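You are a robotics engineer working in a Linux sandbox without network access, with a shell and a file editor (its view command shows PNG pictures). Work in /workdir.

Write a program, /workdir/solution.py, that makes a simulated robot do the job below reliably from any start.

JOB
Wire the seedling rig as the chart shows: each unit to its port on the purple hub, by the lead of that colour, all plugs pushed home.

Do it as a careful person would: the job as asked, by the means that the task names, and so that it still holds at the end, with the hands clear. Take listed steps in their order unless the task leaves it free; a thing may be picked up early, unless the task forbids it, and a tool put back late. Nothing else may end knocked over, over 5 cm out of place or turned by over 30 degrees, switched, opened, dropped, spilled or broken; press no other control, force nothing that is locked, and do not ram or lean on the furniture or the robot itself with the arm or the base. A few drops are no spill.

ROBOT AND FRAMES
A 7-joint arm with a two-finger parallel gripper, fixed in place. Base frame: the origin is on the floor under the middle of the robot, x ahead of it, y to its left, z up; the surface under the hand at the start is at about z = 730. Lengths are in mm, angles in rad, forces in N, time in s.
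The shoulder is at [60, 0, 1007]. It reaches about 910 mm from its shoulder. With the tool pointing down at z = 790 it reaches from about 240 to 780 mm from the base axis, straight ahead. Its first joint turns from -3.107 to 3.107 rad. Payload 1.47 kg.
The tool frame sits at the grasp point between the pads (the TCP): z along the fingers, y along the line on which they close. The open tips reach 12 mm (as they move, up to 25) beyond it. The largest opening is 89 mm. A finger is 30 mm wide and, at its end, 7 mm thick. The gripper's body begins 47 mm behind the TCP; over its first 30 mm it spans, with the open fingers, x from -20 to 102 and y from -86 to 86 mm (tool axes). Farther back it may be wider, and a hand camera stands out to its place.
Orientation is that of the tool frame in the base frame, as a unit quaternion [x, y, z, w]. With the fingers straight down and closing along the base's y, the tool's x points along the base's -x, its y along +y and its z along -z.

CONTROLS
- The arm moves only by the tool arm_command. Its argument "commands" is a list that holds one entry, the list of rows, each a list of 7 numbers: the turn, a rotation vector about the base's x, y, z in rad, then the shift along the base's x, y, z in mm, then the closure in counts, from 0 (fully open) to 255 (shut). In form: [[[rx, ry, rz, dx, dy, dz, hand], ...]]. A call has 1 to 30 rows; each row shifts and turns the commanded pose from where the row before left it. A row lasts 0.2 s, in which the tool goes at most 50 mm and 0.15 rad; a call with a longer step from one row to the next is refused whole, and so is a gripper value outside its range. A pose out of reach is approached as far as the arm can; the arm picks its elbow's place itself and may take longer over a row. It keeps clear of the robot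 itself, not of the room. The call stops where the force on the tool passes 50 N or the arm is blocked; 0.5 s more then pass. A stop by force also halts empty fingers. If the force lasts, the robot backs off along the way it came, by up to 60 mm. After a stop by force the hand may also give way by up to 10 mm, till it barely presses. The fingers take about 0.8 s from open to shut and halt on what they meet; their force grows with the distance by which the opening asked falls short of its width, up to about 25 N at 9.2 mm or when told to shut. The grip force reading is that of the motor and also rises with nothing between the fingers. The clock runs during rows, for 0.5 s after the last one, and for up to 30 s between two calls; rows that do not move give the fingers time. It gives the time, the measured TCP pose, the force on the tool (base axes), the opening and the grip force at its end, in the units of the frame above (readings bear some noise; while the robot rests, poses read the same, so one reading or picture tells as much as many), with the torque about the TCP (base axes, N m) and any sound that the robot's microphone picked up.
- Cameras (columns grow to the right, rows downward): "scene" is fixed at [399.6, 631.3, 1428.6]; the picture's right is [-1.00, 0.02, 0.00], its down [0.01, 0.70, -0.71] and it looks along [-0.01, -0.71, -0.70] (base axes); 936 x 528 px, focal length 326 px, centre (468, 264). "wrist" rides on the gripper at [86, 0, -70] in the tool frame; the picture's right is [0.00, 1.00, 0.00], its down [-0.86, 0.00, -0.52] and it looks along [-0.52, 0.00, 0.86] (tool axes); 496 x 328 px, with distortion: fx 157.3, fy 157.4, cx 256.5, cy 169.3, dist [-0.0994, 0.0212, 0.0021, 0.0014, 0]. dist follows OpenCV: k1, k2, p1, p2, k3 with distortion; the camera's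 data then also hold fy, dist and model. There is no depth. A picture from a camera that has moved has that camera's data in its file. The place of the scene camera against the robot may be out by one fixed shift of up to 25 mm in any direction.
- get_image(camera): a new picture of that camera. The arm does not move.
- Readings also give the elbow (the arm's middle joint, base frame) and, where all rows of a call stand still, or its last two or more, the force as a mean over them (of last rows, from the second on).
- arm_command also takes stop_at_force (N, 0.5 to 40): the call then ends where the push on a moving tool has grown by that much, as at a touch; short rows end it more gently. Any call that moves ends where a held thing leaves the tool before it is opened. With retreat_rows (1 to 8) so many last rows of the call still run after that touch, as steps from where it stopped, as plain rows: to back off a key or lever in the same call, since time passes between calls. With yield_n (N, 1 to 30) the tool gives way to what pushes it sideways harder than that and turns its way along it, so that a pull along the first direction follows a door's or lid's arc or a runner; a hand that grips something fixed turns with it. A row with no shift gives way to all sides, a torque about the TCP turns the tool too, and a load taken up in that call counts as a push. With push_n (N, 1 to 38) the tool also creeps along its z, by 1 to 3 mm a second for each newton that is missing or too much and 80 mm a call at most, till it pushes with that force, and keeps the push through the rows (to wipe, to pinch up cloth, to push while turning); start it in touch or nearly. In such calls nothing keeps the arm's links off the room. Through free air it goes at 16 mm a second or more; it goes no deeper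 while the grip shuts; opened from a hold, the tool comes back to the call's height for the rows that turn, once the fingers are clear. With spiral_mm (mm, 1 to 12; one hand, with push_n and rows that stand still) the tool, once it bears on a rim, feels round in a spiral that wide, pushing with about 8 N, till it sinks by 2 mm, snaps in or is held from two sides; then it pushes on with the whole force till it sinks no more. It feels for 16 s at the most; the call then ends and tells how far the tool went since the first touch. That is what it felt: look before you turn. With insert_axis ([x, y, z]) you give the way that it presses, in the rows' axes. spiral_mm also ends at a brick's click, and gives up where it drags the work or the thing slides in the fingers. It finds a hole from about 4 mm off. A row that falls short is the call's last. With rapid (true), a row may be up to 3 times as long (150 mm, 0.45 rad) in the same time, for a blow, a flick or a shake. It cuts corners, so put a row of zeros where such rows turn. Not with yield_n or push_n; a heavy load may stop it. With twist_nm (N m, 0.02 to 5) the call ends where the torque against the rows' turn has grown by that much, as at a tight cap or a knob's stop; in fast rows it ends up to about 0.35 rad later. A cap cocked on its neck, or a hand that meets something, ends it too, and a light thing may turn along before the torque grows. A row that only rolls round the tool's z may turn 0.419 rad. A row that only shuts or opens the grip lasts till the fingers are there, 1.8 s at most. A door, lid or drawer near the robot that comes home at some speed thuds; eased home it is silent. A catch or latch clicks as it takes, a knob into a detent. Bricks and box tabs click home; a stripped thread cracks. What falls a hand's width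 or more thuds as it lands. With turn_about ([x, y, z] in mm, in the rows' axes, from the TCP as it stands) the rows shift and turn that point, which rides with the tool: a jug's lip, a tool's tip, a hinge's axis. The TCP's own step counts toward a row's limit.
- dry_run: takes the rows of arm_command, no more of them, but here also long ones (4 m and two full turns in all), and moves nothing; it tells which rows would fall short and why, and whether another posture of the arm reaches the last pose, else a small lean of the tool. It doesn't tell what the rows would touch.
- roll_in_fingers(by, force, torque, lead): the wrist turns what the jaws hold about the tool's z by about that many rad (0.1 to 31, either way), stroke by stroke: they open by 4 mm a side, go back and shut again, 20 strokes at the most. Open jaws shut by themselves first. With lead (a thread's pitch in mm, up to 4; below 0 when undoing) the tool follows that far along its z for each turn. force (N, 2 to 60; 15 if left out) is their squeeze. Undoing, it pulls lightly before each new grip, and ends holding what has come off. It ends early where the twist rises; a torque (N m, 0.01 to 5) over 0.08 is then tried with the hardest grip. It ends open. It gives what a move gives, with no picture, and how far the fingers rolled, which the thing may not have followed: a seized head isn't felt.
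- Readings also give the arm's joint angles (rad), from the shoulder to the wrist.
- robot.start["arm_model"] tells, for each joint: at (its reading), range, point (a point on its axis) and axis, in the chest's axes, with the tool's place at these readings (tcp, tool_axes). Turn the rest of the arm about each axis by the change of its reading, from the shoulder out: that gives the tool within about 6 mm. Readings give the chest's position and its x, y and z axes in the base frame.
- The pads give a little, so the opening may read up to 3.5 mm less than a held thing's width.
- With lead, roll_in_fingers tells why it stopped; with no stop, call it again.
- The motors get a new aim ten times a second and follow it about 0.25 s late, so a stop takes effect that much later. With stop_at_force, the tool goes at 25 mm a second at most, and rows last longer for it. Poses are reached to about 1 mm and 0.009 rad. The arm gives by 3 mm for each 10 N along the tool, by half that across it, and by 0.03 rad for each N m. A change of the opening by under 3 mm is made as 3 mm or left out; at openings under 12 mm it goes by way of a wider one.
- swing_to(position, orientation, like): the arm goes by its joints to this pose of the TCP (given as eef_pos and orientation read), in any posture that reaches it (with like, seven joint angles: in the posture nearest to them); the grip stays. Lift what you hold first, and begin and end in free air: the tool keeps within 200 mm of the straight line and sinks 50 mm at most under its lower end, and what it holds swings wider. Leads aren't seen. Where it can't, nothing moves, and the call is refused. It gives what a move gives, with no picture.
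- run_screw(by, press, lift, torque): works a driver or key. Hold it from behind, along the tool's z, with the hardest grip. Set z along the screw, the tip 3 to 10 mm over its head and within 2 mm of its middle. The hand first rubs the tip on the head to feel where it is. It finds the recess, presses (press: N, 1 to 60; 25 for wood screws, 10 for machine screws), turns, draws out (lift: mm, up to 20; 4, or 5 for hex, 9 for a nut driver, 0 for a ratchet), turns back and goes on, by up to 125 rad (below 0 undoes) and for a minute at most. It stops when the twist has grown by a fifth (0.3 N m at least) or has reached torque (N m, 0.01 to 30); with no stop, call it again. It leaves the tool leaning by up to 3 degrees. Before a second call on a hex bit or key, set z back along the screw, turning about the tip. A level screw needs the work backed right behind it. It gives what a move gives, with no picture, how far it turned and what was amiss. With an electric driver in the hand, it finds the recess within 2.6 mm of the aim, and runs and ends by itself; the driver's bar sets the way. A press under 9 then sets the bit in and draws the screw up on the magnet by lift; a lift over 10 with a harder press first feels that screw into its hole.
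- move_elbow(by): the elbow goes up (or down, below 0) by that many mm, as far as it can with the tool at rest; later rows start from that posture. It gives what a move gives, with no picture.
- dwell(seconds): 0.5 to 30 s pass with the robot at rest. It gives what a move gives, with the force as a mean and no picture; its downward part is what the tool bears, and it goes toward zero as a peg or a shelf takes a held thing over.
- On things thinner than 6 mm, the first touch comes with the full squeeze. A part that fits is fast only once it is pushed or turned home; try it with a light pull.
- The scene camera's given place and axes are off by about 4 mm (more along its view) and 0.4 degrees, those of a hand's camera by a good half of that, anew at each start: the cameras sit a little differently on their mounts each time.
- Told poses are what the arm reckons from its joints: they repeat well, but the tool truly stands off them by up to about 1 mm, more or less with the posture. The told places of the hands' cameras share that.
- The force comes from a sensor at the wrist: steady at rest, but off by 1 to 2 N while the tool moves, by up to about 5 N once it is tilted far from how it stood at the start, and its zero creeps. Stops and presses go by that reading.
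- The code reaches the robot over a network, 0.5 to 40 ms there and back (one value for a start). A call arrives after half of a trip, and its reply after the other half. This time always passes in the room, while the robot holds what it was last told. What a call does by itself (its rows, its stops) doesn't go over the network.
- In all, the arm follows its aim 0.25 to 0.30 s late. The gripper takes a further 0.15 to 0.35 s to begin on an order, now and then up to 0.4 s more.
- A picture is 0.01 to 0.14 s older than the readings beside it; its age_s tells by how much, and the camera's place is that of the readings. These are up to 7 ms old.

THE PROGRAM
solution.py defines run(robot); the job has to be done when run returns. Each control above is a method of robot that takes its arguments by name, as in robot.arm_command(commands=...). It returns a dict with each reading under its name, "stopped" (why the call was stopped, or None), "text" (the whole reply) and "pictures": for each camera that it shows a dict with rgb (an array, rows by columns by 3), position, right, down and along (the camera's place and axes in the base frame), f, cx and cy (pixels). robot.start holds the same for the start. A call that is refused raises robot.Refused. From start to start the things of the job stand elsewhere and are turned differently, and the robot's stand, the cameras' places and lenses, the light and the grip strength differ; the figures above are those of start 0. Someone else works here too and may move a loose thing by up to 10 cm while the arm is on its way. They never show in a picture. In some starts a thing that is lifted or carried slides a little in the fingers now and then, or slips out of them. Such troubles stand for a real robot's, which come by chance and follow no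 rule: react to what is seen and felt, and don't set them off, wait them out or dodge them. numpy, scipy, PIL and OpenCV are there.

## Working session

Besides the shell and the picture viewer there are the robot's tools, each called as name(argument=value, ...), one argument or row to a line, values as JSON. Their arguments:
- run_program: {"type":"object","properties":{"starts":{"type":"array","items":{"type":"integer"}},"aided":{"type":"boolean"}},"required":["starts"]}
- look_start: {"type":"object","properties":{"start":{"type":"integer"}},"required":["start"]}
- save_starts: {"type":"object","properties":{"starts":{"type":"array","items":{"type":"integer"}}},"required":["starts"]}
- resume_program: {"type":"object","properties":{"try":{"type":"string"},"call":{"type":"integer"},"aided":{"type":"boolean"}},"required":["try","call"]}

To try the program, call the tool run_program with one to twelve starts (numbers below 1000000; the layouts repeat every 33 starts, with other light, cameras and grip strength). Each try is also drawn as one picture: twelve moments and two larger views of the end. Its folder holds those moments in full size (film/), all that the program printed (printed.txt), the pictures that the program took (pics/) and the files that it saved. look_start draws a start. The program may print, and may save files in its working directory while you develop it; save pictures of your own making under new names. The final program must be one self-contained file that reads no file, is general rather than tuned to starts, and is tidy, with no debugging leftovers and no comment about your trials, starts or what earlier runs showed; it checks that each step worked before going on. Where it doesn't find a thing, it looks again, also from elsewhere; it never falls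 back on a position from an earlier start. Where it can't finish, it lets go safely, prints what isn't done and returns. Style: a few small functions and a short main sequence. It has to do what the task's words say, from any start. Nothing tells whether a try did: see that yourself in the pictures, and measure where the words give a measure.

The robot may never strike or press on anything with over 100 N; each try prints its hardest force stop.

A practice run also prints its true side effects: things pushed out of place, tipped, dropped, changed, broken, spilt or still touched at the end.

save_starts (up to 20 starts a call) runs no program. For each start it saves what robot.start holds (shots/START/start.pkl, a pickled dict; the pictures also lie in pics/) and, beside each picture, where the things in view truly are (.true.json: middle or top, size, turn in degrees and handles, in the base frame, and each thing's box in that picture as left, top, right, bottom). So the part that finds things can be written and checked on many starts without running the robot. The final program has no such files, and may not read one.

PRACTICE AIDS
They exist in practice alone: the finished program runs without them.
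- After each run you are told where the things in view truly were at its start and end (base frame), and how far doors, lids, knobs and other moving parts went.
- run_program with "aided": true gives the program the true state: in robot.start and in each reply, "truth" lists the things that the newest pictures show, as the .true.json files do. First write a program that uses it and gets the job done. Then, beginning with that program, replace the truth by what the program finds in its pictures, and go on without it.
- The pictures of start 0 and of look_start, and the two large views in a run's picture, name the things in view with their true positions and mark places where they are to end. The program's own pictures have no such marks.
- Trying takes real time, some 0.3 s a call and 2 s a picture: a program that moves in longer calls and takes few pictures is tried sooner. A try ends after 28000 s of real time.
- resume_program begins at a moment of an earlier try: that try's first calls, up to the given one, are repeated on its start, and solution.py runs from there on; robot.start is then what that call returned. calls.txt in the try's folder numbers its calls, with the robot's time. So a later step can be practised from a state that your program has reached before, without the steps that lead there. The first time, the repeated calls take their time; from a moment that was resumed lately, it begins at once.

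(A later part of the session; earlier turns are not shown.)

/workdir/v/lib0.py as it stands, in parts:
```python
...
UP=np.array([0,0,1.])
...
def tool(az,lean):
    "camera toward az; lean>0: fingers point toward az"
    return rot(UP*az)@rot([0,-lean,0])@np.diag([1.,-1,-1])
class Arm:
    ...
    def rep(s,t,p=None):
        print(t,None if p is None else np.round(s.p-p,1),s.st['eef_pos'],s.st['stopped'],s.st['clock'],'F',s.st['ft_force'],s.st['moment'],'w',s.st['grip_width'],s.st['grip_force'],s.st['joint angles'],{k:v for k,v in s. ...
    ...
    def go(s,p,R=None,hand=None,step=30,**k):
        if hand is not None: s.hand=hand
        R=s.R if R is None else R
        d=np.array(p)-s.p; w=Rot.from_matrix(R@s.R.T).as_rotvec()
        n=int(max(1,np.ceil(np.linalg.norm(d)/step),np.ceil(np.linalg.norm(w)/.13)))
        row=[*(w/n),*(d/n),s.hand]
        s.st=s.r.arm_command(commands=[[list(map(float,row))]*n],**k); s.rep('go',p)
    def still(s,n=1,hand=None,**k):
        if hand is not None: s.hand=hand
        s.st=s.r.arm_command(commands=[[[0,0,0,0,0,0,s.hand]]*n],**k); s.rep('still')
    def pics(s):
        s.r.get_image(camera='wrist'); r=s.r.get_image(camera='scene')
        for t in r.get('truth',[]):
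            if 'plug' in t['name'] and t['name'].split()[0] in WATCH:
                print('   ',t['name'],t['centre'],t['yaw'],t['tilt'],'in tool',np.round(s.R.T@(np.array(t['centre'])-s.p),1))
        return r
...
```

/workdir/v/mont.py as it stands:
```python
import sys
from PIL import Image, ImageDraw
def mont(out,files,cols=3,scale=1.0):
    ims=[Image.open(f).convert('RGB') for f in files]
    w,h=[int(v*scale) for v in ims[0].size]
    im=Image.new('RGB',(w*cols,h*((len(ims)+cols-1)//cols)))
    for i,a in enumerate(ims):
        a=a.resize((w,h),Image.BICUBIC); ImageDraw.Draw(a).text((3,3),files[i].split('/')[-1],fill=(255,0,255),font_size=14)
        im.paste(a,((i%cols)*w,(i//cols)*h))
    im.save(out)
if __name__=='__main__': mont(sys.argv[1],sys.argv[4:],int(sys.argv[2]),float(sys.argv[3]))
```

run_program(
  starts=[0],
  aided=true,
)

```text
start 0: the program ran to its end; ended at 27 s after 33 calls; force stops 0; side effects: seedling green lead b is still touched; picture: runs/005_start0/film.png
truly, at the start (base frame, mm): red lead middle [614.0, 285.0, 732.0]; red plug middle [492.0, 302.0, 736.0], turned 91.0 degrees; red plug middle [493.0, 264.0, 736.0], turned 91.0 degrees; yellow lead middle [408.0, -264.0, 732.0]; yellow plug middle [344.0, -162.0, 736.0], turned 74.0 degrees; yellow plug middle [333.0, -198.0, 736.0], turned 74.0 degrees; blue lead middle [468.0, -472.0, 732.0]; blue plug middle [346.0, -454.0, 736.0], turned 91.0 degrees; blue plug middle [346.0, -492.0, 736.0], turned 91.0 degrees; green lead middle [428.0, 344.0, 732.0]; green plug middle [313.0, 386.0, 736.0], turned 77.0 degrees; green plug middle [304.0, 349.0, 736.0], turned 77.0 degrees; black lead middle [592.0, 491.0, 732.0]; black plug middle [477.0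, 450.0, 736.0], turned 119.0 degrees; black plug middle [496.0, 417.0, 736.0], turned 119.0 degrees; white lead middle [485.0, -392.0, 732.0]
truly, at the end (base frame, mm): red lead middle [614.0, 285.0, 732.0]; red plug middle [492.0, 302.0, 736.0], turned 91.0 degrees; red plug middle [493.0, 264.0, 736.0], turned 91.0 degrees; yellow lead middle [408.0, -264.0, 732.0]; yellow plug middle [344.0, -162.0, 736.0], turned 74.0 degrees; yellow plug middle [333.0, -198.0, 736.0], turned 74.0 degrees; blue lead middle [468.0, -472.0, 732.0]; green lead middle [536.0, 76.0, 797.0]; green plug middle [424.0, 231.0, 738.0], turned 9.0 degrees; green plug middle [542.0, -53.0, 799.0], turned 61.0 degrees; black lead middle [592.0, 491.0, 732.0]; black plug middle [477.0, 450.0, 736.0], turned 119.0 degrees; black plug middle [496.0, 417.0, 736.0], turned 119.0 degrees; white lead middle [485.0, -392.0, 732.0]; wiring chart middle [783.0, 6.0, 863.0], turned -98.0 degrees
 344.5 755.6] 730.5245824248365
go [-0.1 -0.1 -0.6] [322.2, 344.4, 756.5] None 15.2 F [0.1, 0.2, 0.0] [0.0, 0.01, 0.03] w 29.5 0.1 [0.508, 0.803, 0.072, 1.721, 0.627, 1.496, -2.686] {}
still None [322.2, 344.5, 756.7] None 16.4 F [0.3, 0.6, 0.0] [-0.04, 0.02, 0.09] w 29.5 0.0 [0.508, 0.803, 0.072, 1.721, 0.627, 1.496, -2.684] {'mean force': [0.07, 0.33, -0.06]}
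    green plug [313.0, 386.0, 736.0] 77.0 90 in tool [-8.7 38.4 26.2]
    green plug [304.0, 349.0, 736.0] 77.0 90 in tool [-8.6  0.3 26.6]
still None [322.2, 344.5, 756.7] None 17.8 F [0.0, 0.4, 0.1] [-0.02, -0.02, 0.05] w 12.0 25.1 [0.508, 0.803, 0.072, 1.721, 0.627, 1.496, -2.684] {'mean force': [0.07, 0.35, -0.03]}
still None [322.2, 344.5, 756.7] None 19.0 F [-0.2, 0.5, -0.1] [-0.02, 0.0, 0.04] w 12.0 24.7 [0.508, 0.803, 0.072, 1.721, 0.627, 1.496, -2.684] {'mean force': [0.03, 0.36, 0.0]}
    green plug [313.0, 386.0, 736.0] 77.0 90 in tool [-8.7 38.4 26.2]
    green plug [304.0, 349.0, 736.0] 77.0 90 in tool [-8.6  0.3 26.6]
go [-0.7  0.4  0.9] [321.5, 344.9, 817.6] None 20.0 F [0.1, 0.4, -0.6] [0.0, 0.05, 0.06] w 12.0 25.1 [0.487, 0.67, 0.089, 1.756, 0.623, 1.576, -2.623] {}
    green plug [313.0, 387.0, 736.0] 78.0 90 in tool [-61.8  39.3  56. ]
    green plug [304.0, 349.0, 797.0] 77.0 90 in tool [-8.9  0.1 25.8]
go [ 0.6  0.1 -0.8] [360.6, 250.1, 879.2] None 22.1 F [-0.7, 0.2, 0.2] [-0.02, -0.1, 0.01] w 12.0 24.5 [0.595, -0.045, 0.024, 2.342, 0.182, 0.981, -2.412] {}
    green plug [315.0, 391.0, 736.0] 61.0 90 in tool [ 45.8 126.8 155.8]
    green plug [364.0, 249.0, 852.0] 78.0 42 in tool [-8.8 -0.4 26. ]
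go [ 0.3 -0.6  0.2] [460.3, 119.4, 880.2] None 24.1 F [-0.1, 0.5, 0.1] [-0.07, 0.01, -0.03] w 12.0 24.9 [0.3, -0.178, 0.11, 2.608, -0.848, 0.543, -1.506] {}
    green plug [344.0, 354.0, 736.0] 42.0 90 in tool [260.4 146.1  14.7]
    green plug [478.0, 109.0, 862.0] 61.0 1 in tool [-8.6 -0.2 26.1]
go [-0.1 -0.6 -0.7] [524.5, -43.9, 882.8] None 25.9 F [-0.3, 0.2, -0.8] [-0.04, -0.06, 0.0] w 12.0 24.7 [0.086, -0.077, -0.19, 2.546, -0.866, 0.283, -1.927] {}
    green plug [423.0, 230.0, 738.0] 16.0 77 in tool [268.4 184.5  14.6]
    green plug [543.0, -55.0, 865.0] 61.0 1 in tool [-9.9 -0.4 26.2]
go [-0.6  0.9  0.2] [524.0, -42.4, 817.7] None 27.2 F [-0.1, 0.1, 0.4] [0.02, 0.04, 0.0] w 12.0 24.7 [0.063, 0.127, -0.215, 2.485, -1.34, 0.168, -1.468] {}
    green plug [424.0, 231.0, 738.0] 9.0 77 in tool [232.9 186.8 -43.9]
    green plug [542.0, -53.0, 799.0] 61.0 1 in tool [-8.7 -0.1 26.7]
```

```bash
cd /workdir; D=runs/005_start0; head -16 $D/printed.txt | cut -c1-260; python3 v/mont.py v/a.png 3 1.25 $(ls $D/pics/*wrist.png | tail -9); cat > v/crop.py <<'E'
import sys
from PIL import Image, ImageDraw
out,cols,sc=sys.argv[1],int(sys.argv[2]),float(sys.argv[3]); box=tuple(map(int,sys.argv[4].split(','))); files=sys.argv[5:]
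w,h=int((box[2]-box[0])*sc),int((box[3]-box[1])*sc)
im=Image.new('RGB',(w*cols,h*((len(files)+cols-1)//cols)))
for i,f in enumerate(files):
    a=Image.open(f).convert('RGB').crop(box).resize((w,h),Image.BICUBIC); ImageDraw.Draw(a).text((3,3),f.split('/')[-1],fill=(255,0,255),font_size=14)
    im.paste(a,((i%cols)*w,(i//cols)*h))
im.save(out)
E
python3 v/crop.py v/b.png 3 2 320,160,600,460 $(ls $D/pics/*scene.png | tail -6)
```

```text
go [-0.3  0.2  0.3] [316.8, -305.3, 1117.6] None 1.3 F [-0.3, 0.0, -0.1] [0.01, -0.05, 0.0] w 29.5 0.0 [-0.845, -0.253, -0.023, 1.873, -0.005, 1.524, 2.276] {}
like [ 0.5  -0.29 -0.    2.23  0.2   1.44 -2.47]
swing [-0.1  0.2  0. ] [329.9, 200.2, 1000.0] None 7.4 F [0.2, 0.1, -0.1] [0.0, 0.02, 0.01] w 29.5 0.0 [0.49, -0.295, 0.009, 2.229, 0.201, 1.436, -2.468] {}
like [ 0.56  0.59 -0.    1.76  0.66  1.66 -2.61]
swing [-0.2  0.8 -0.2] [321.8, 345.6, 855.7] None 9.2 F [0.0, 0.0, -0.3] [0.02, 0.05, -0.01] w 29.5 0.1 [0.518, 0.595, 0.047, 1.756, 0.642, 1.648, -2.599] {}
    green plug [313.0, 386.0, 736.0] 77.0 90 in tool [-95.1  37.5  74.8]
    green plug [304.0, 349.0, 736.0] 77.0 90 in tool [-94.8  -0.6  75.3]
go [ 0.  -1.3  0.1] [322.0, 343.5, 781.0] None 10.4 F [0.3, 0.5, 0.0] [-0.02, 0.03, 0.08] w 29.5 0.1 [0.51, 0.745, 0.063, 1.742, 0.632, 1.531, -2.67] {}
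    green plug [313.0, 386.0, 736.0] 77.0 90 in tool [-29.8  39.4  38.4]
    green plug [304.0, 349.0, 736.0] 77.0 90 in tool [-29.7   1.3  38.7]
go [ 0.3 -0.3  9.7] [322.3, 344.5, 755.6] stopped in row 11: the force on the tool changed by as much as was asked; the commanded pose now lies on the row's line, as far along as the tool got 13.3 F [0.1, 0.3, 0.1] [-0.03, 0.09, 0.08] w 29.5 0.1 [0.51, 0.799, 
still None [322.3, 344.5, 755.6] None 14.4 F [-0.1, 0.6, -0.3] [-0.03, 0.05, 0.09] w 29.5 0.0 [0.51, 0.799, 0.07, 1.728, 0.627, 1.485, -2.688] {'mean force': [-0.1, 0.38, -0.24]}
touch [322.3 344.5 755.6] 730.5245824248365
go [-0.1 -0.1 -0.6] [322.2, 344.4, 756.5] None 15.2 F [0.1, 0.2, 0.0] [0.0, 0.01, 0.03] w 29.5 0.1 [0.508, 0.803, 0.072, 1.721, 0.627, 1.496, -2.686] {}
still None [322.2, 344.5, 756.7] None 16.4 F [0.3, 0.6, 0.0] [-0.04, 0.02, 0.09] w 29.5 0.0 [0.508, 0.803, 0.072, 1.721, 0.627, 1.496, -2.684] {'mean force': [0.07, 0.33, -0.06]}
    green plug [313.0, 386.0, 736.0] 77.0 90 in tool [-8.7 38.4 26.2]
```

View /workdir/v/a.png

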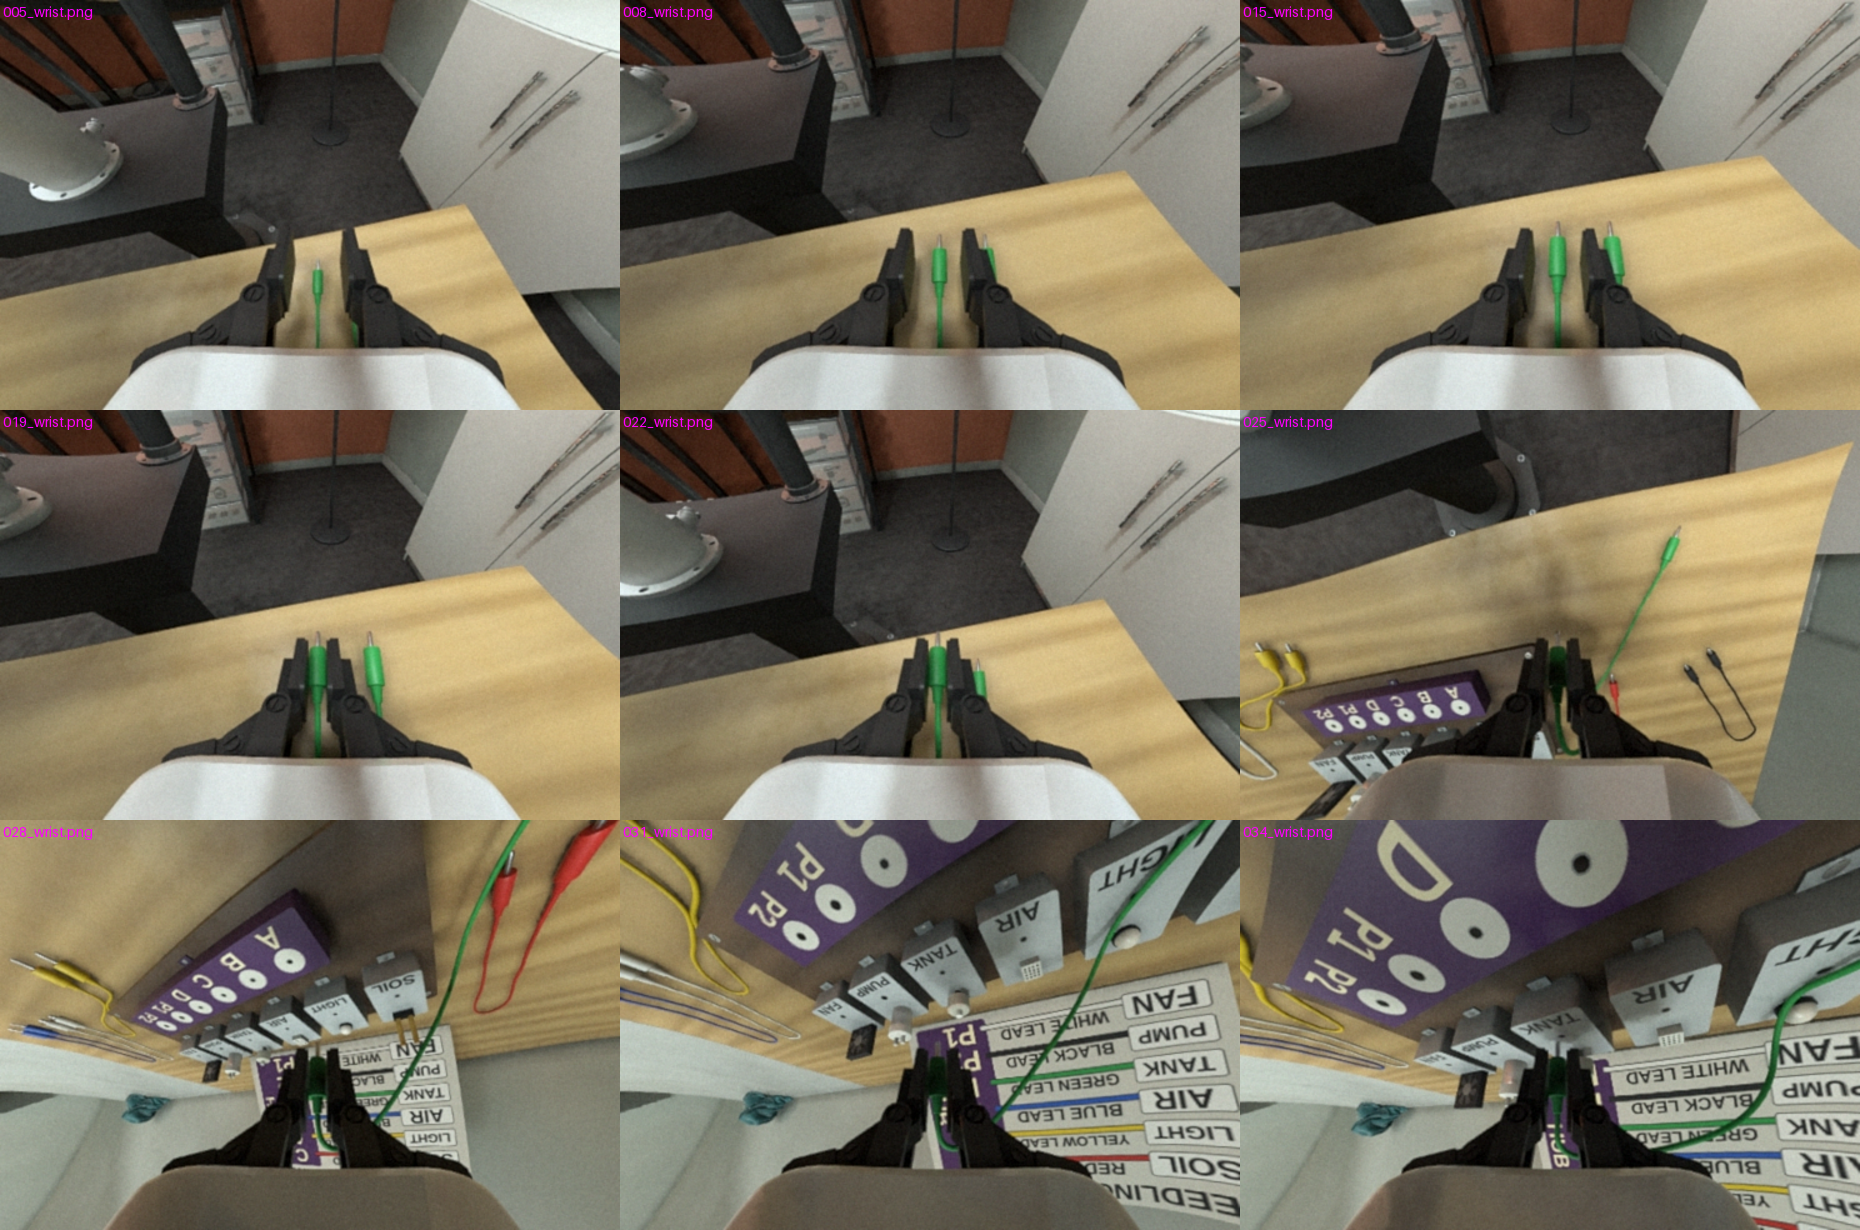

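View /workdir/v/b.png

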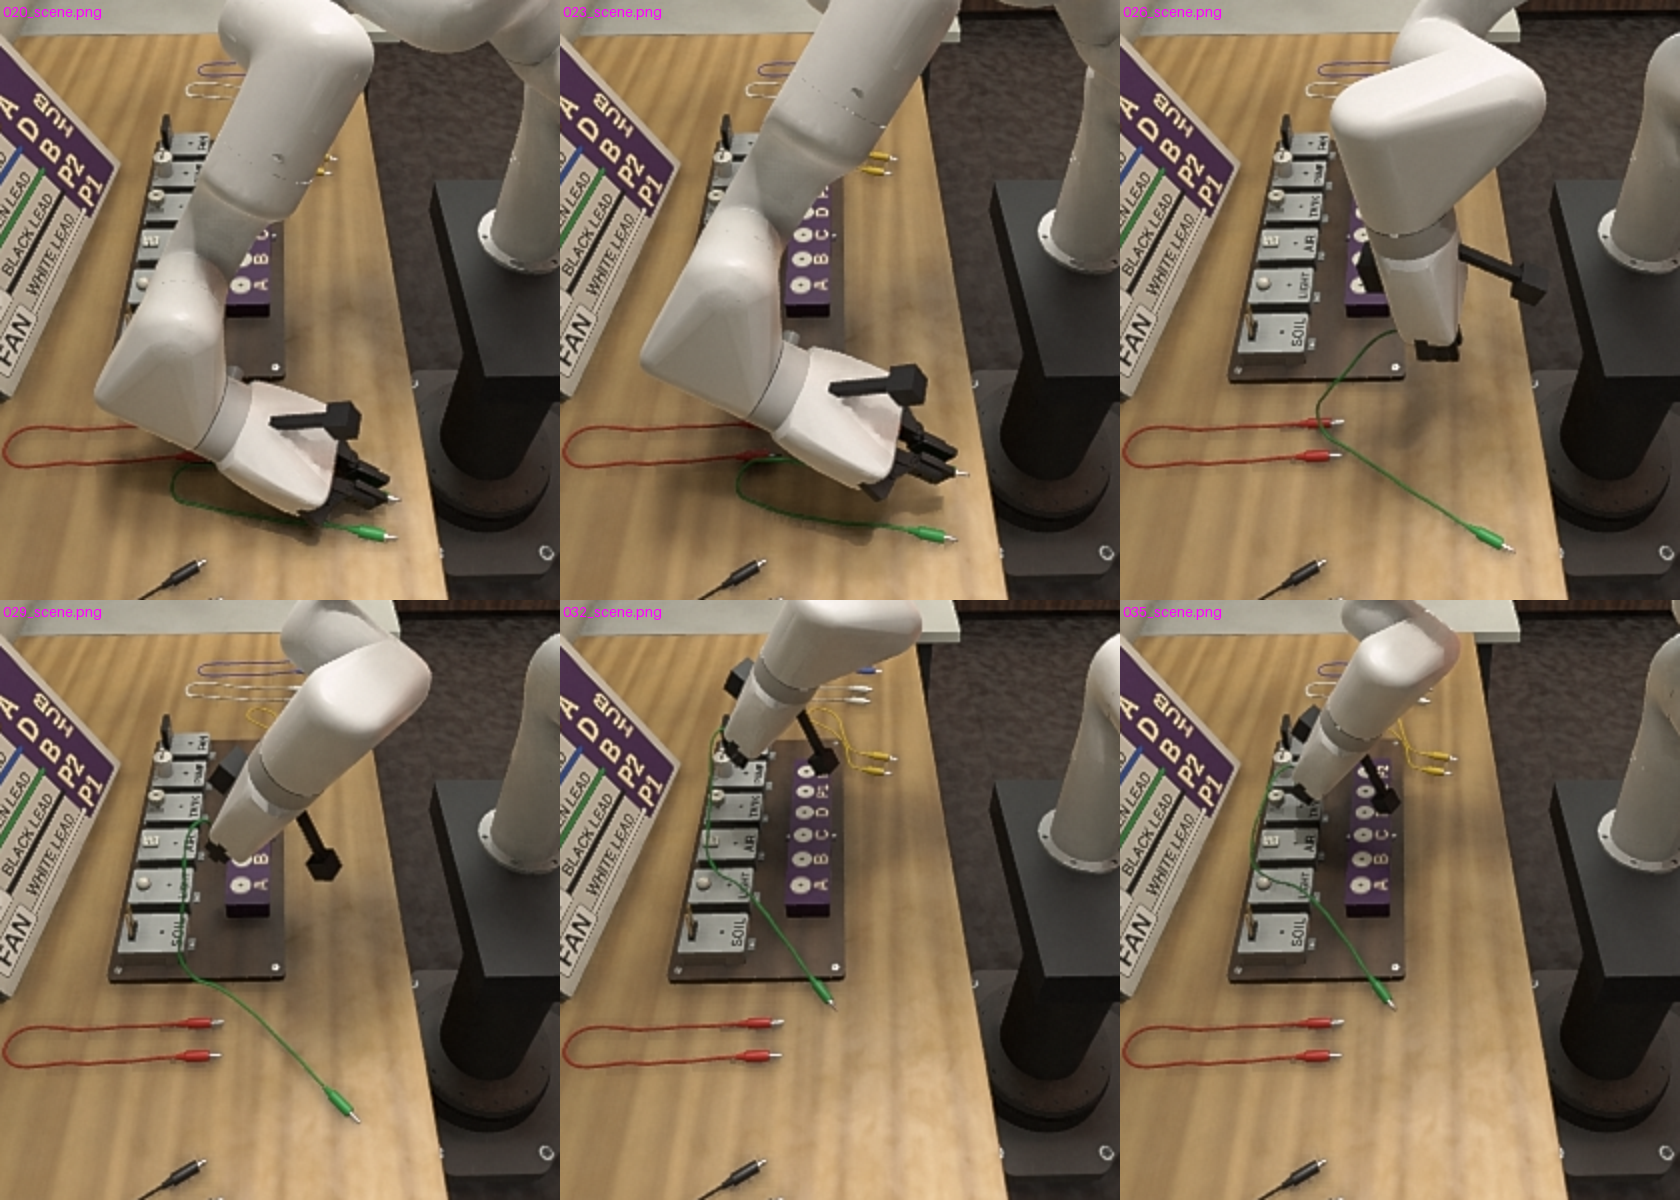

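```bash
cd /workdir; cat v/lib0.py - > solution.py <<'E'
def run(robot):
    a=Arm(robot); a.hand=255; print(robot.start.keys())
    R=a.R
    a.go(a.p-UP*12,R,stop_at_force=4,step=1.5); a.still(2); a.pics()
    a.still(10,push_n=20,spiral_mm=4,insert_axis=[0,0,-1]); print(a.st['text']); a.pics()
    a.still(3)
    a.still(1,190); a.pics()
    a.go(a.p-a.R[:,2]*80); a.pics()
    a.go([480,20,950],tool(2.6,0)); a.pics()
E
```

```text
(no output)
```

resume_program(
  try="runs/005_start0",
  call=33,
  aided=true,
)

```text
start 0: the program ran to its end; ended at 40 s after 17 calls; force stops 0; side effects: none; picture: runs/006_start0/film.png
truly, at the start (base frame, mm): red lead middle [614.0, 285.0, 732.0]; red plug middle [492.0, 302.0, 736.0], turned 91.0 degrees; red plug middle [493.0, 264.0, 736.0], turned 91.0 degrees; yellow lead middle [408.0, -264.0, 732.0]; yellow plug middle [344.0, -162.0, 736.0], turned 74.0 degrees; yellow plug middle [333.0, -198.0, 736.0], turned 74.0 degrees; blue lead middle [468.0, -472.0, 732.0]; blue plug middle [346.0, -454.0, 736.0], turned 91.0 degrees; blue plug middle [346.0, -492.0, 736.0], turned 91.0 degrees; green lead middle [428.0, 344.0, 732.0]; green plug middle [313.0, 386.0, 736.0], turned 77.0 degrees; green plug middle [304.0, 349.0, 736.0], turned 77.0 degrees; black lead middle [592.0, 491.0, 732.0]; black plug middle [477.0, 450.0, 736.0], turned 119.0 degrees; black plug middle [496.0, 417.0, 736.0], turned 119.0 degrees; white lead middle [485.0, -392.0, 732.0]
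truly, at the end (base frame, mm): red lead middle [614.0, 285.0, 732.0]; red plug middle [492.0, 302.0, 736.0], turned 91.0 degrees; red plug middle [493.0, 264.0, 736.0], turned 91.0 degrees; yellow lead middle [408.0, -264.0, 732.0]; yellow plug middle [344.0, -162.0, 736.0], turned 74.0 degrees; yellow plug middle [333.0, -198.0, 736.0], turned 74.0 degrees; blue lead middle [468.0, -472.0, 732.0]; blue plug middle [346.0, -454.0, 736.0], turned 91.0 degrees; blue plug middle [346.0, -492.0, 736.0], turned 91.0 degrees; green lead middle [536.0, 77.0, 794.0]; green plug middle [425.0, 231.0, 738.0], turned -18.0 degrees; green plug middle [544.0, -51.0, 783.0], turned 64.0 degrees; black lead middle [592.0, 491.0, 732.0]; black plug middle [477.0, 450.0, 736.0], turned 119.0 degrees; black plug middle [496.0, 417.0, 736.0], turned 119.0 degrees; white lead middle [485.0, -392.0, 732.0]
  green plug [424.0, 231.0, 738.0] 6.0 77 in tool [230.5 187.  -48. ]
    green plug [542.0, -53.0, 795.0] 61.0 1 in tool [-8.7 -0.4 26. ]
still None [525.4, -40.1, 799.0] stopped in row 10: it sank and bears again, or is held from two sides; the commanded pose is now the measured one 34.6 F [0.8, 0.3, 1.2] [-0.05, 0.1, -0.07] w 12.0 24.8 [0.093, 0.195, -0.225, 2.429, -1.789, 0.183, -0.993] {'mean force': [-0.8, 0.32, 9.25], 'the tool went since the first touch': [0.4, 2.0, -13.8], 'stopped in row 10': 'it sank and bears again, or is held from two sides; the commanded pose is now the measured one'}
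clock: 34.6
eef_pos: [525.4, -40.1, 799.0]
orientation: [0.247, 0.923, -0.074, 0.286]
ft_force: [0.8, 0.3, 1.2]
mean force: [-0.8, 0.32, 9.25]
moment: [-0.05, 0.1, -0.07]
grip_width: 12.0
grip_force: 24.8
joint angles: [0.093, 0.195, -0.225, 2.429, -1.789, 0.183, -0.993]
elbow: [168.2, -2.0, 1284.2]
joints allow a turn about the tool's z of: [4.014, -2.094]
the tool went since the first touch: [0.4, 2.0, -13.8]
chest position: [-0.1, -0.1, 1007.2]
chest axes: [[1.0, 0.0, 0.0], [0.0, 1.0, 0.0], [0.0, 0.0, 1.0]]
stopped in row 10: it sank and bears again, or is held from two sides; the commanded pose is now the measured one
    green plug [425.0, 231.0, 738.0] -18.0 77 in tool [218.3 184.8 -74.3]
    green plug [544.0, -51.0, 783.0] 64.0 1 in tool [-8.8 -0.3 25.4]
still None [525.4, -40.1, 799.0] None 35.9 F [0.8, 0.3, 1.1] [-0.03, 0.07, 0.0] w 12.0 25.1 [0.093, 0.197, -0.225, 2.429, -1.789, 0.183, -0.993] {'mean force': [0.83, 0.31, 1.28]}
still None [525.3, -39.9, 799.2] None 37.0 F [0.0, 0.9, 0.7] [-0.04, -0.01, -0.02] w 22.8 0.1 [0.093, 0.195, -0.225, 2.431, -1.787, 0.183, -0.995] {'mean force': [0.57, 0.74, 1.04]}
    green plug [425.0, 231.0, 738.0] -18.0 77 in tool [218.4 184.2 -74.5]
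    green plug [544.0, -51.0, 783.0] 64.0 1 in tool [-8.8 -0.3 25.6]
go [-0.4 -0.2 -0.8] [485.7, -17.7, 864.4] None 38.4 F [0.0, 0.1, -0.2] [0.0, -0.01, 0.0] w 22.8 0.0 [0.14, -0.145, -0.199, 2.656, -1.321, 0.288, -1.452] {}
    green plug [425.0, 231.0, 738.0] -18.0 77 in tool [217.8 184.5   4.9]
    green plug [544.0, -51.0, 783.0] 64.0 1 in tool [-9.400e+00  1.000e-01  1.051e+02]
go [0.9 0.9 0.7] [480.9, 20.9, 950.7] None 40.1 F [0.1, 0.4, -0.2] [-0.05, 0.02, 0.0] w 22.8 0.0 [0.449, -0.15, -0.384, 2.241, -0.066, 1.042, -2.501] {}
    green plug [425.0, 231.0, 738.0] -18.0 77 in tool [155.8 152.1 212.3]
    green plug [544.0, -51.0, 783.0] 64.0 1 in tool [-91.  -29.  167.8]
```

```bash
cd /workdir; D=runs/006_start0; head -4 $D/printed.txt | cut -c1-460; python3 v/crop.py v/a.png 3 3 150,100,360,290 $(ls $D/pics/*wrist.png | tail -5); python3 v/crop.py v/b.png 3 3 350,180,520,380 $(ls $D/pics/*scene.png | tail -3)
```

```text
dict_keys(['stopped', 'text', 'clock', 'eef_pos', 'orientation', 'ft_force', 'moment', 'grip_width', 'grip_force', 'joint angles', 'elbow', 'chest position', 'chest axes', 'taken', 'truth', 'pictures', 'arm_model'])
go [0.3 0.  8.3] [524.3, -42.2, 813.1] stopped in row 6: the force on the tool changed by as much as was asked; the commanded pose now lies on the row's line, as far along as the tool got 29.0 F [-0.5, 0.4, 1.2] [-0.01, 0.03, -0.02] w 12.0 24.9 [0.065, 0.143, -0.218, 2.477, -1.377, 0.161, -1.429] {'stopped in row 6': "the force on the tool changed by as much as was asked; the commanded pose now lies on the row's line, as far along as the tool got"}
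still None [524.4, -42.3, 813.1] None 29.9 F [0.0, 0.5, 0.2] [-0.04, 0.03, -0.03] w 12.0 24.7 [0.063, 0.143, -0.218, 2.477, -1.377, 0.161, -1.431] {'mean force': [-0.17, 0.41, 0.48]}
    green plug [424.0, 231.0, 738.0] 6.0 77 in tool [230.5 187.  -48. ]
```

View /workdir/v/a.png

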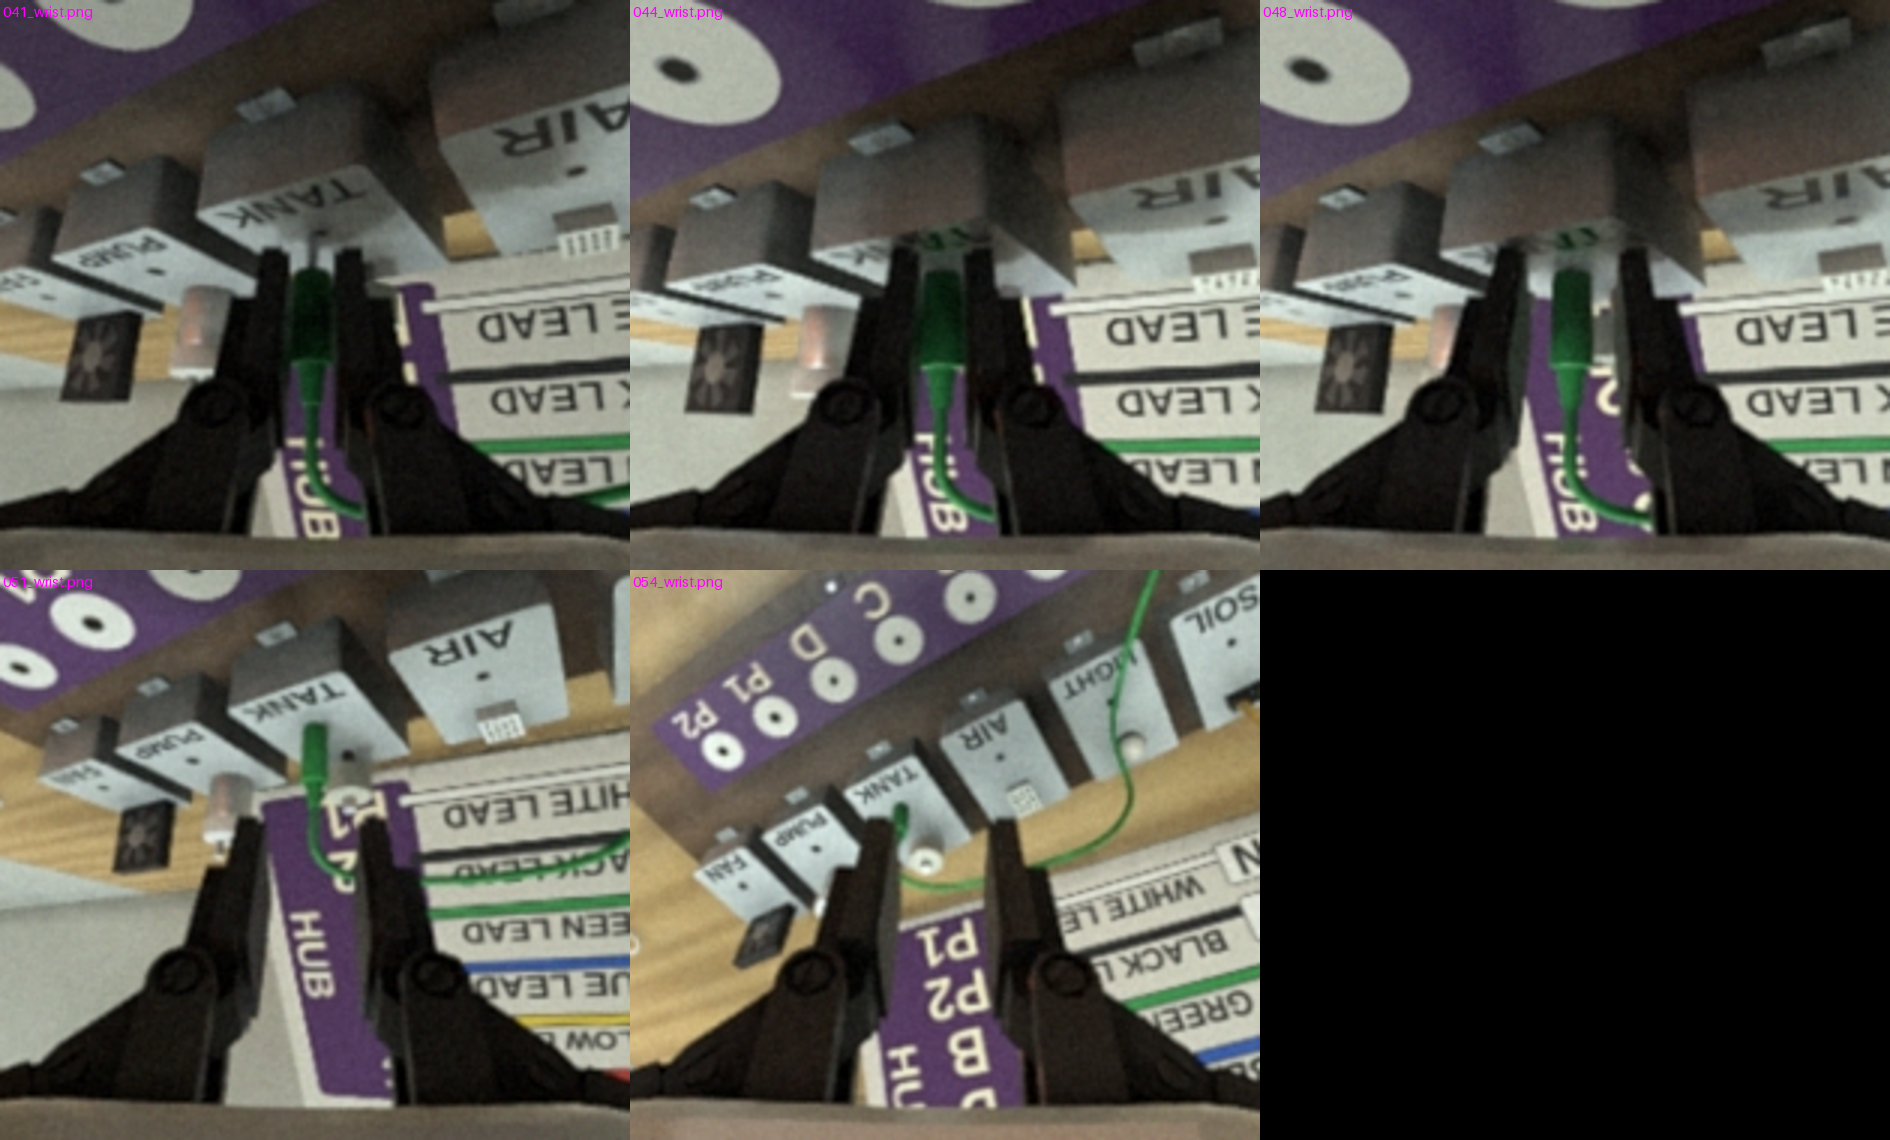

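View /workdir/v/b.png

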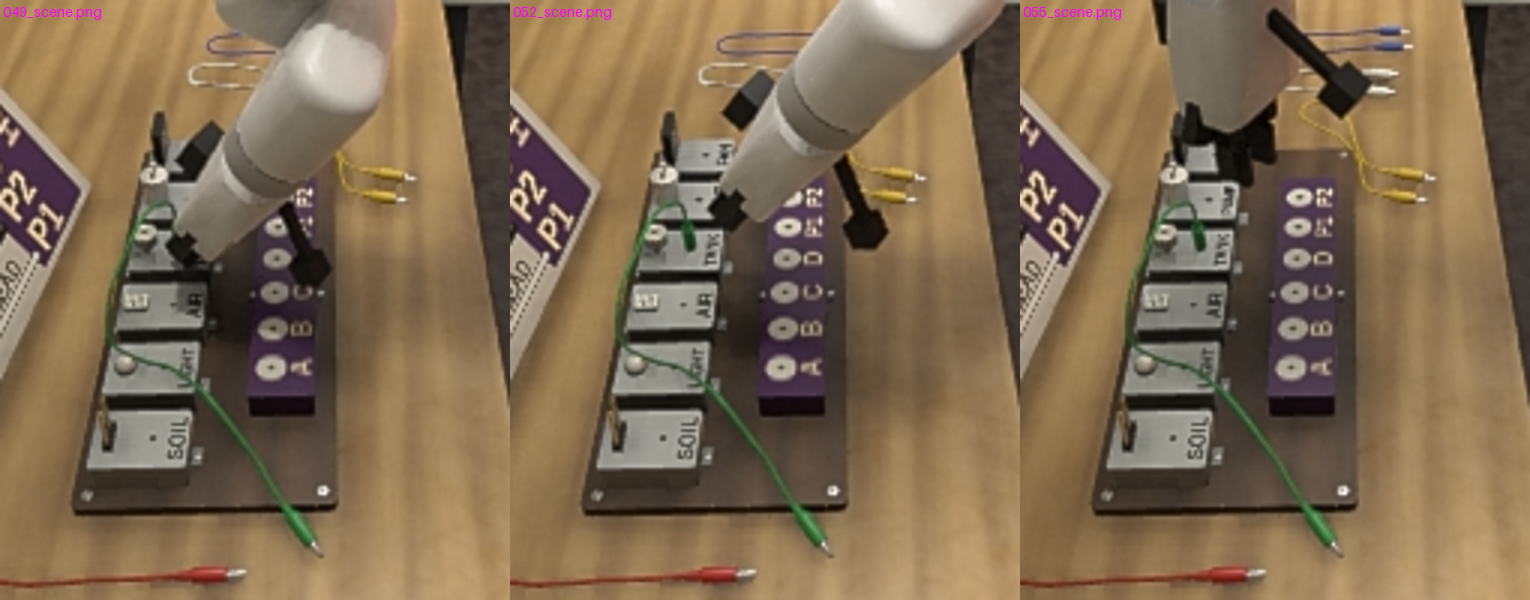

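```bash
cd /workdir; cat runs/006_start0/calls.txt | tail -18 | head -8; cat v/lib0.py - > solution.py <<'E'
def short(s,t,p=None):
    print(t,s.st['eef_pos'],'tilt',round(np.degrees(np.arccos(-s.R[2,2])),1),(s.st['stopped'] or '')[:30],s.st['clock'],'F',s.st['ft_force'],s.st['moment'],s.st['grip_width'],[ (x['centre'],x['tilt']) for x in s.st.get('truth',[]) if x['name']=='green plug' and x['centre'][2]>750],{k:v for k,v in s.st.items() if 'sound' in k or 'hear' in k})
Arm.rep=short
def run(robot):
    a=Arm(robot); a.hand=255
    R=a.R
    a.go(np.array([525.8,-40.3,813]),R)
    def step(dz):
        a.st=robot.arm_command(commands=[[[0,0,0,0,0,dz,a.hand]]]); a.rep('step')
    for i in range(24):
        step(-1)
        if a.st['ft_force'][2]>36: break
    a.pics()
    for i in range(16):
        step(1)
    a.pics()
E
```

```text
33 27.3 s get_image
34 29.0 s arm_command
35 29.9 s arm_command
36 30.0 s get_image
37 30.0 s get_image
38 34.6 s arm_command
39 34.7 s get_image
40 34.7 s get_image
```

resume_program(
  try="runs/005_start0",
  call=33,
  aided=true,
)

```text
start 0: the program ran to its end; ended at 59 s after 45 calls; force stops 0; side effects: seedling green lead b is still touched; picture: runs/007_start0/film.png
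truly, at the start (base frame, mm): red lead middle [614.0, 285.0, 732.0]; red plug middle [492.0, 302.0, 736.0], turned 91.0 degrees; red plug middle [493.0, 264.0, 736.0], turned 91.0 degrees; yellow lead middle [408.0, -264.0, 732.0]; yellow plug middle [344.0, -162.0, 736.0], turned 74.0 degrees; yellow plug middle [333.0, -198.0, 736.0], turned 74.0 degrees; blue lead middle [468.0, -472.0, 732.0]; blue plug middle [346.0, -454.0, 736.0], turned 91.0 degrees; blue plug middle [346.0, -492.0, 736.0], turned 91.0 degrees; green lead middle [428.0, 344.0, 732.0]; green plug middle [313.0, 386.0, 736.0], turned 77.0 degrees; green plug middle [304.0, 349.0, 736.0], turned 77.0 degrees; black lead middle [592.0, 491.0, 732.0]; black plug middle [477.0, 450.0, 736.0], turned 119.0 degrees; black plug middle [496.0, 417.0, 736.0], turned 119.0 degrees; white lead middle [485.0, -392.0, 732.0]
truly, at the end (base frame, mm): red lead middle [614.0, 285.0, 732.0]; red plug middle [492.0, 302.0, 736.0], turned 91.0 degrees; red plug middle [493.0, 264.0, 736.0], turned 91.0 degrees; yellow lead middle [408.0, -264.0, 732.0]; yellow plug middle [344.0, -162.0, 736.0], turned 74.0 degrees; yellow plug middle [333.0, -198.0, 736.0], turned 74.0 degrees; blue lead middle [468.0, -472.0, 732.0]; green lead middle [536.0, 77.0, 795.0]; green plug middle [425.0, 231.0, 738.0], turned -19.0 degrees; green plug middle [544.0, -51.0, 790.0], turned 64.0 degrees; black lead middle [592.0, 491.0, 732.0]; black plug middle [477.0, 450.0, 736.0], turned 119.0 degrees; black plug middle [496.0, 417.0, 736.0], turned 119.0 degrees; white lead middle [485.0, -392.0, 732.0]; wiring chart middle [783.0, 6.0, 863.0], turned -98.0 degrees
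.0, 786.0], 4)] {}
step [527.8, -41.3, 801.1] tilt 31.3  45.7 F [-5.1, -0.7, 19.2] [-0.29, -0.22, -0.12] 12.0 [([545.0, -52.0, 786.0], 4)] {}
step [527.9, -41.5, 800.4] tilt 31.3  46.4 F [-5.6, -0.9, 19.5] [-0.24, -0.25, -0.08] 12.0 [([545.0, -52.0, 786.0], 4)] {}
    green plug [425.0, 231.0, 738.0] -18.0 77 in tool [225.5 183.7 -64.1]
    green plug [545.0, -52.0, 786.0] 64.0 4 in tool [-9.6 -0.5 22.7]
step [527.9, -41.5, 800.4] tilt 31.3  47.3 F [-5.4, -1.0, 18.6] [-0.23, -0.25, -0.07] 12.0 [([545.0, -52.0, 786.0], 4)] {}
step [527.9, -41.5, 800.4] tilt 31.3  48.0 F [-4.2, -0.5, 16.3] [-0.3, -0.23, -0.1] 12.0 [([545.0, -52.0, 786.0], 4)] {}
step [527.9, -41.5, 800.4] tilt 31.2  48.8 F [-3.2, -0.6, 14.2] [-0.27, -0.22, -0.09] 12.0 [([545.0, -52.0, 786.0], 4)] {}
step [527.9, -41.5, 800.5] tilt 31.1  49.6 F [-2.3, -0.8, 12.4] [-0.22, -0.19, -0.06] 12.0 [([545.0, -52.0, 786.0], 4)] {}
step [527.9, -41.6, 800.5] tilt 31.0  50.3 F [-1.3, -0.9, 10.0] [-0.21, -0.21, -0.06] 12.0 [([545.0, -52.0, 786.0], 4)] {}
step [527.9, -41.6, 800.5] tilt 30.9  51.1 F [-0.2, -1.0, 8.3] [-0.18, -0.16, -0.05] 12.0 [([545.0, -52.0, 786.0], 4)] {}
step [527.8, -41.5, 800.6] tilt 30.8  51.9 F [0.4, -1.2, 6.5] [-0.14, -0.16, -0.02] 12.0 [([545.0, -52.0, 786.0], 4)] {}
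step [527.7, -41.5, 800.7] tilt 30.6  52.6 F [1.2, -1.0, 4.5] [-0.14, -0.15, -0.04] 12.0 [([545.0, -52.0, 786.0], 3)] {}
step [527.5, -41.4, 800.8] tilt 30.6  53.4 F [2.3, -0.9, 2.7] [-0.13, -0.11, -0.04] 12.0 [([545.0, -51.0, 786.0], 2)] {}
step [527.5, -41.4, 801.0] tilt 30.5  54.2 F [3.1, -1.1, 0.5] [-0.09, -0.11, -0.02] 12.0 [([545.0, -51.0, 786.0], 2)] {}
step [527.6, -41.4, 801.0] tilt 30.4  54.9 F [2.6, -1.3, -1.0] [-0.09, -0.08, -0.04] 12.0 [([545.0, -51.0, 786.0], 2)] {}
step [527.6, -41.2, 801.5] tilt 30.3  55.7 F [2.6, -1.4, -1.2] [-0.06, -0.11, -0.01] 12.0 [([545.0, -51.0, 787.0], 2)] {}
step [527.5, -41.2, 802.0] tilt 30.3  56.5 F [2.7, -1.2, -1.8] [-0.1, -0.07, -0.04] 12.0 [([544.0, -51.0, 787.0], 1)] {}
step [527.2, -41.2, 802.2] tilt 30.3  57.2 F [2.7, -1.2, -2.2] [-0.08, -0.08, -0.03] 12.0 [([544.0, -51.0, 788.0], 1)] {}
step [527.2, -41.2, 803.4] tilt 30.2  58.0 F [2.8, -1.1, -2.7] [-0.09, -0.06, -0.02] 12.0 [([544.0, -51.0, 789.0], 1)] {}
step [527.0, -41.1, 804.4] tilt 30.3  58.8 F [2.7, -0.4, -2.7] [-0.01, -0.05, 0.01] 12.0 [([544.0, -51.0, 790.0], 1)] {}
    green plug [425.0, 231.0, 738.0] -19.0 77 in tool [226.5 185.6 -55.7]
    green plug [544.0, -51.0, 790.0] 64.0 1 in tool [-9.7 -0.1 22.4]
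```

```bash
cd /workdir; head -26 runs/007*/printed.txt
```

```text
go [526.3, -40.3, 813.4] tilt 30.0  28.1 F [0.0, -0.1, -0.4] [0.01, -0.01, 0.0] 12.0 [([544.0, -51.0, 795.0], 1)] {}
step [526.6, -40.4, 812.6] tilt 30.0  28.8 F [0.2, -0.1, -0.1] [0.03, 0.04, 0.0] 12.0 [([545.0, -51.0, 794.0], 1)] {}
step [526.4, -40.5, 811.5] tilt 30.0  29.6 F [-0.2, 0.2, -0.4] [-0.02, -0.04, -0.02] 12.0 [([544.0, -51.0, 793.0], 1)] {}
step [526.3, -40.2, 810.7] tilt 30.2  30.4 F [-0.9, 0.1, 0.9] [0.01, -0.01, 0.0] 12.0 [([544.0, -51.0, 793.0], 1)] {}
step [526.3, -40.2, 810.2] tilt 30.2  31.1 F [-1.0, -0.1, 1.6] [0.0, -0.08, 0.02] 12.0 [([544.0, -51.0, 792.0], 1)] {}
step [526.4, -40.2, 809.6] tilt 30.3  31.9 F [-1.2, 0.5, 3.2] [-0.09, -0.06, -0.03] 12.0 [([544.0, -51.0, 792.0], 1)] {}
step [526.4, -40.1, 809.3] tilt 30.3  32.6 F [-2.0, 0.5, 3.9] [-0.11, -0.08, -0.04] 12.0 [([544.0, -51.0, 791.0], 1)] {}
step [526.3, -40.1, 809.1] tilt 30.3  33.4 F [-1.7, 0.3, 4.2] [-0.1, -0.05, -0.04] 12.0 [([544.0, -51.0, 791.0], 1)] {}
step [526.2, -40.4, 808.7] tilt 30.4  34.2 F [-2.3, 0.7, 5.1] [-0.15, -0.05, -0.07] 12.0 [([544.0, -51.0, 790.0], 1)] {}
step [526.3, -40.3, 805.7] tilt 30.3  35.0 F [-1.4, 0.1, 3.3] [-0.04, 0.02, -0.03] 12.0 [([544.0, -51.0, 788.0], 1)] {}
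step [526.2, -40.3, 805.6] tilt 30.3  35.7 F [-1.9, 0.0, 4.3] [-0.06, 0.0, -0.03] 12.0 [([544.0, -51.0, 787.0], 1)] {}
step [526.2, -40.2, 805.2] tilt 30.4  36.5 F [-2.9, 0.2, 5.9] [-0.1, -0.05, -0.04] 12.0 [([544.0, -51.0, 787.0], 1)] {}
step [526.1, -40.3, 805.0] tilt 30.4  37.2 F [-3.1, 0.2, 6.3] [-0.11, -0.05, -0.05] 12.0 [([544.0, -51.0, 787.0], 1)] {}
step [526.4, -40.5, 804.7] tilt 30.5  38.0 F [-2.8, 0.0, 7.5] [-0.12, -0.03, -0.07] 12.0 [([545.0, -51.0, 787.0], 1)] {}
step [526.8, -40.4, 804.5] tilt 30.7  38.8 F [-3.7, 0.2, 9.4] [-0.18, -0.09, -0.08] 12.0 [([545.0, -51.0, 786.0], 2)] {}
step [526.8, -40.4, 804.4] tilt 30.8  39.5 F [-3.7, 0.1, 11.4] [-0.15, -0.12, -0.05] 12.0 [([545.0, -51.0, 786.0], 2)] {}
step [526.9, -40.5, 804.2] tilt 30.9  40.3 F [-4.3, 0.3, 13.2] [-0.2, -0.12, -0.08] 12.0 [([545.0, -51.0, 786.0], 2)] {}
step [526.9, -40.5, 804.2] tilt 30.9  41.1 F [-4.5, 0.5, 13.6] [-0.23, -0.14, -0.09] 12.0 [([545.0, -51.0, 786.0], 3)] {}
step [527.0, -40.7, 804.1] tilt 31.0  41.8 F [-5.0, 0.5, 14.9] [-0.27, -0.2, -0.1] 12.0 [([545.0, -51.0, 786.0], 3)] {}
step [527.1, -41.0, 803.5] tilt 31.1  42.6 F [-5.7, 0.4, 17.1] [-0.29, -0.18, -0.11] 12.0 [([545.0, -52.0, 786.0], 4)] {}
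step [527.3, -41.1, 803.3] tilt 31.2  43.4 F [-6.5, 0.5, 18.8] [-0.26, -0.22, -0.11] 12.0 [([545.0, -52.0, 786.0], 4)] {}
step [527.8, -41.3, 802.1] tilt 31.3  44.1 F [-6.2, 0.4, 18.8] [-0.29, -0.23, -0.12] 12.0 [([545.0, -52.0, 786.0], 4)] {}
step [527.8, -41.3, 802.0] tilt 31.3  44.9 F [-4.9, -0.5, 18.5] [-0.29, -0.23, -0.11] 12.0 [([545.0, -52.0, 786.0], 4)] {}
step [527.8, -41.3, 801.1] tilt 31.3  45.7 F [-5.1, -0.7, 19.2] [-0.29, -0.22, -0.12] 12.0 [([545.0, -52.0, 786.0], 4)] {}
step [527.9, -41.5, 800.4] tilt 31.3  46.4 F [-5.6, -0.9, 19.5] [-0.24, -0.25, -0.08] 12.0 [([545.0, -52.0, 786.0], 4)] {}
    green plug [425.0, 231.0, 738.0] -18.0 77 in tool [225.5 183.7 -64.1]
```

```bash
cd /workdir; cat v/lib0.py - > solution.py <<'E'
def short(s,t,p=None):
    print(t,s.st['eef_pos'],'tilt',round(np.degrees(np.arccos(-s.R[2,2])),1),(s.st['stopped'] or '')[:10],'F',s.st['ft_force'],s.st['grip_width'],[ (x['centre'],x['tilt'],x['foot_top_z']) for x in s.st.get('truth',[]) if x['name']=='green plug' and x['centre'][2]>750],{k:v for k,v in s.st.items() if 'sound' in k or 'hear' in k})
Arm.rep=short
def run(robot):
    a=Arm(robot); a.hand=255
    R=tool(np.radians(170),0)
    def step(dz):
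        a.st=robot.arm_command(commands=[[[0,0,0,0,0,dz,a.hand]]]); a.rep('step')
    for p in ([528,-195,810],[430,-60,810],[430,180,780],[350,0,770]):
        a.go([p[0],p[1],880],R); a.go(p,R); a.go(np.array(p)-UP*25,R,stop_at_force=3,step=2); a.go(a.p+UP*80)
    a.go([500,-51,900],R,hand=190)
    a.go([500,-51,820],R); a.go([544,-51,820],R); a.still(1); a.pics()
    a.go([544,-51,802],R); a.still(1,255)
    for i in range(9):
        step(-2)
        if a.st['ft_force'][2]>30: break
    a.pics()
    for i in range(16):
        step(2)
    a.pics()
E
```

```text
(no output)
```

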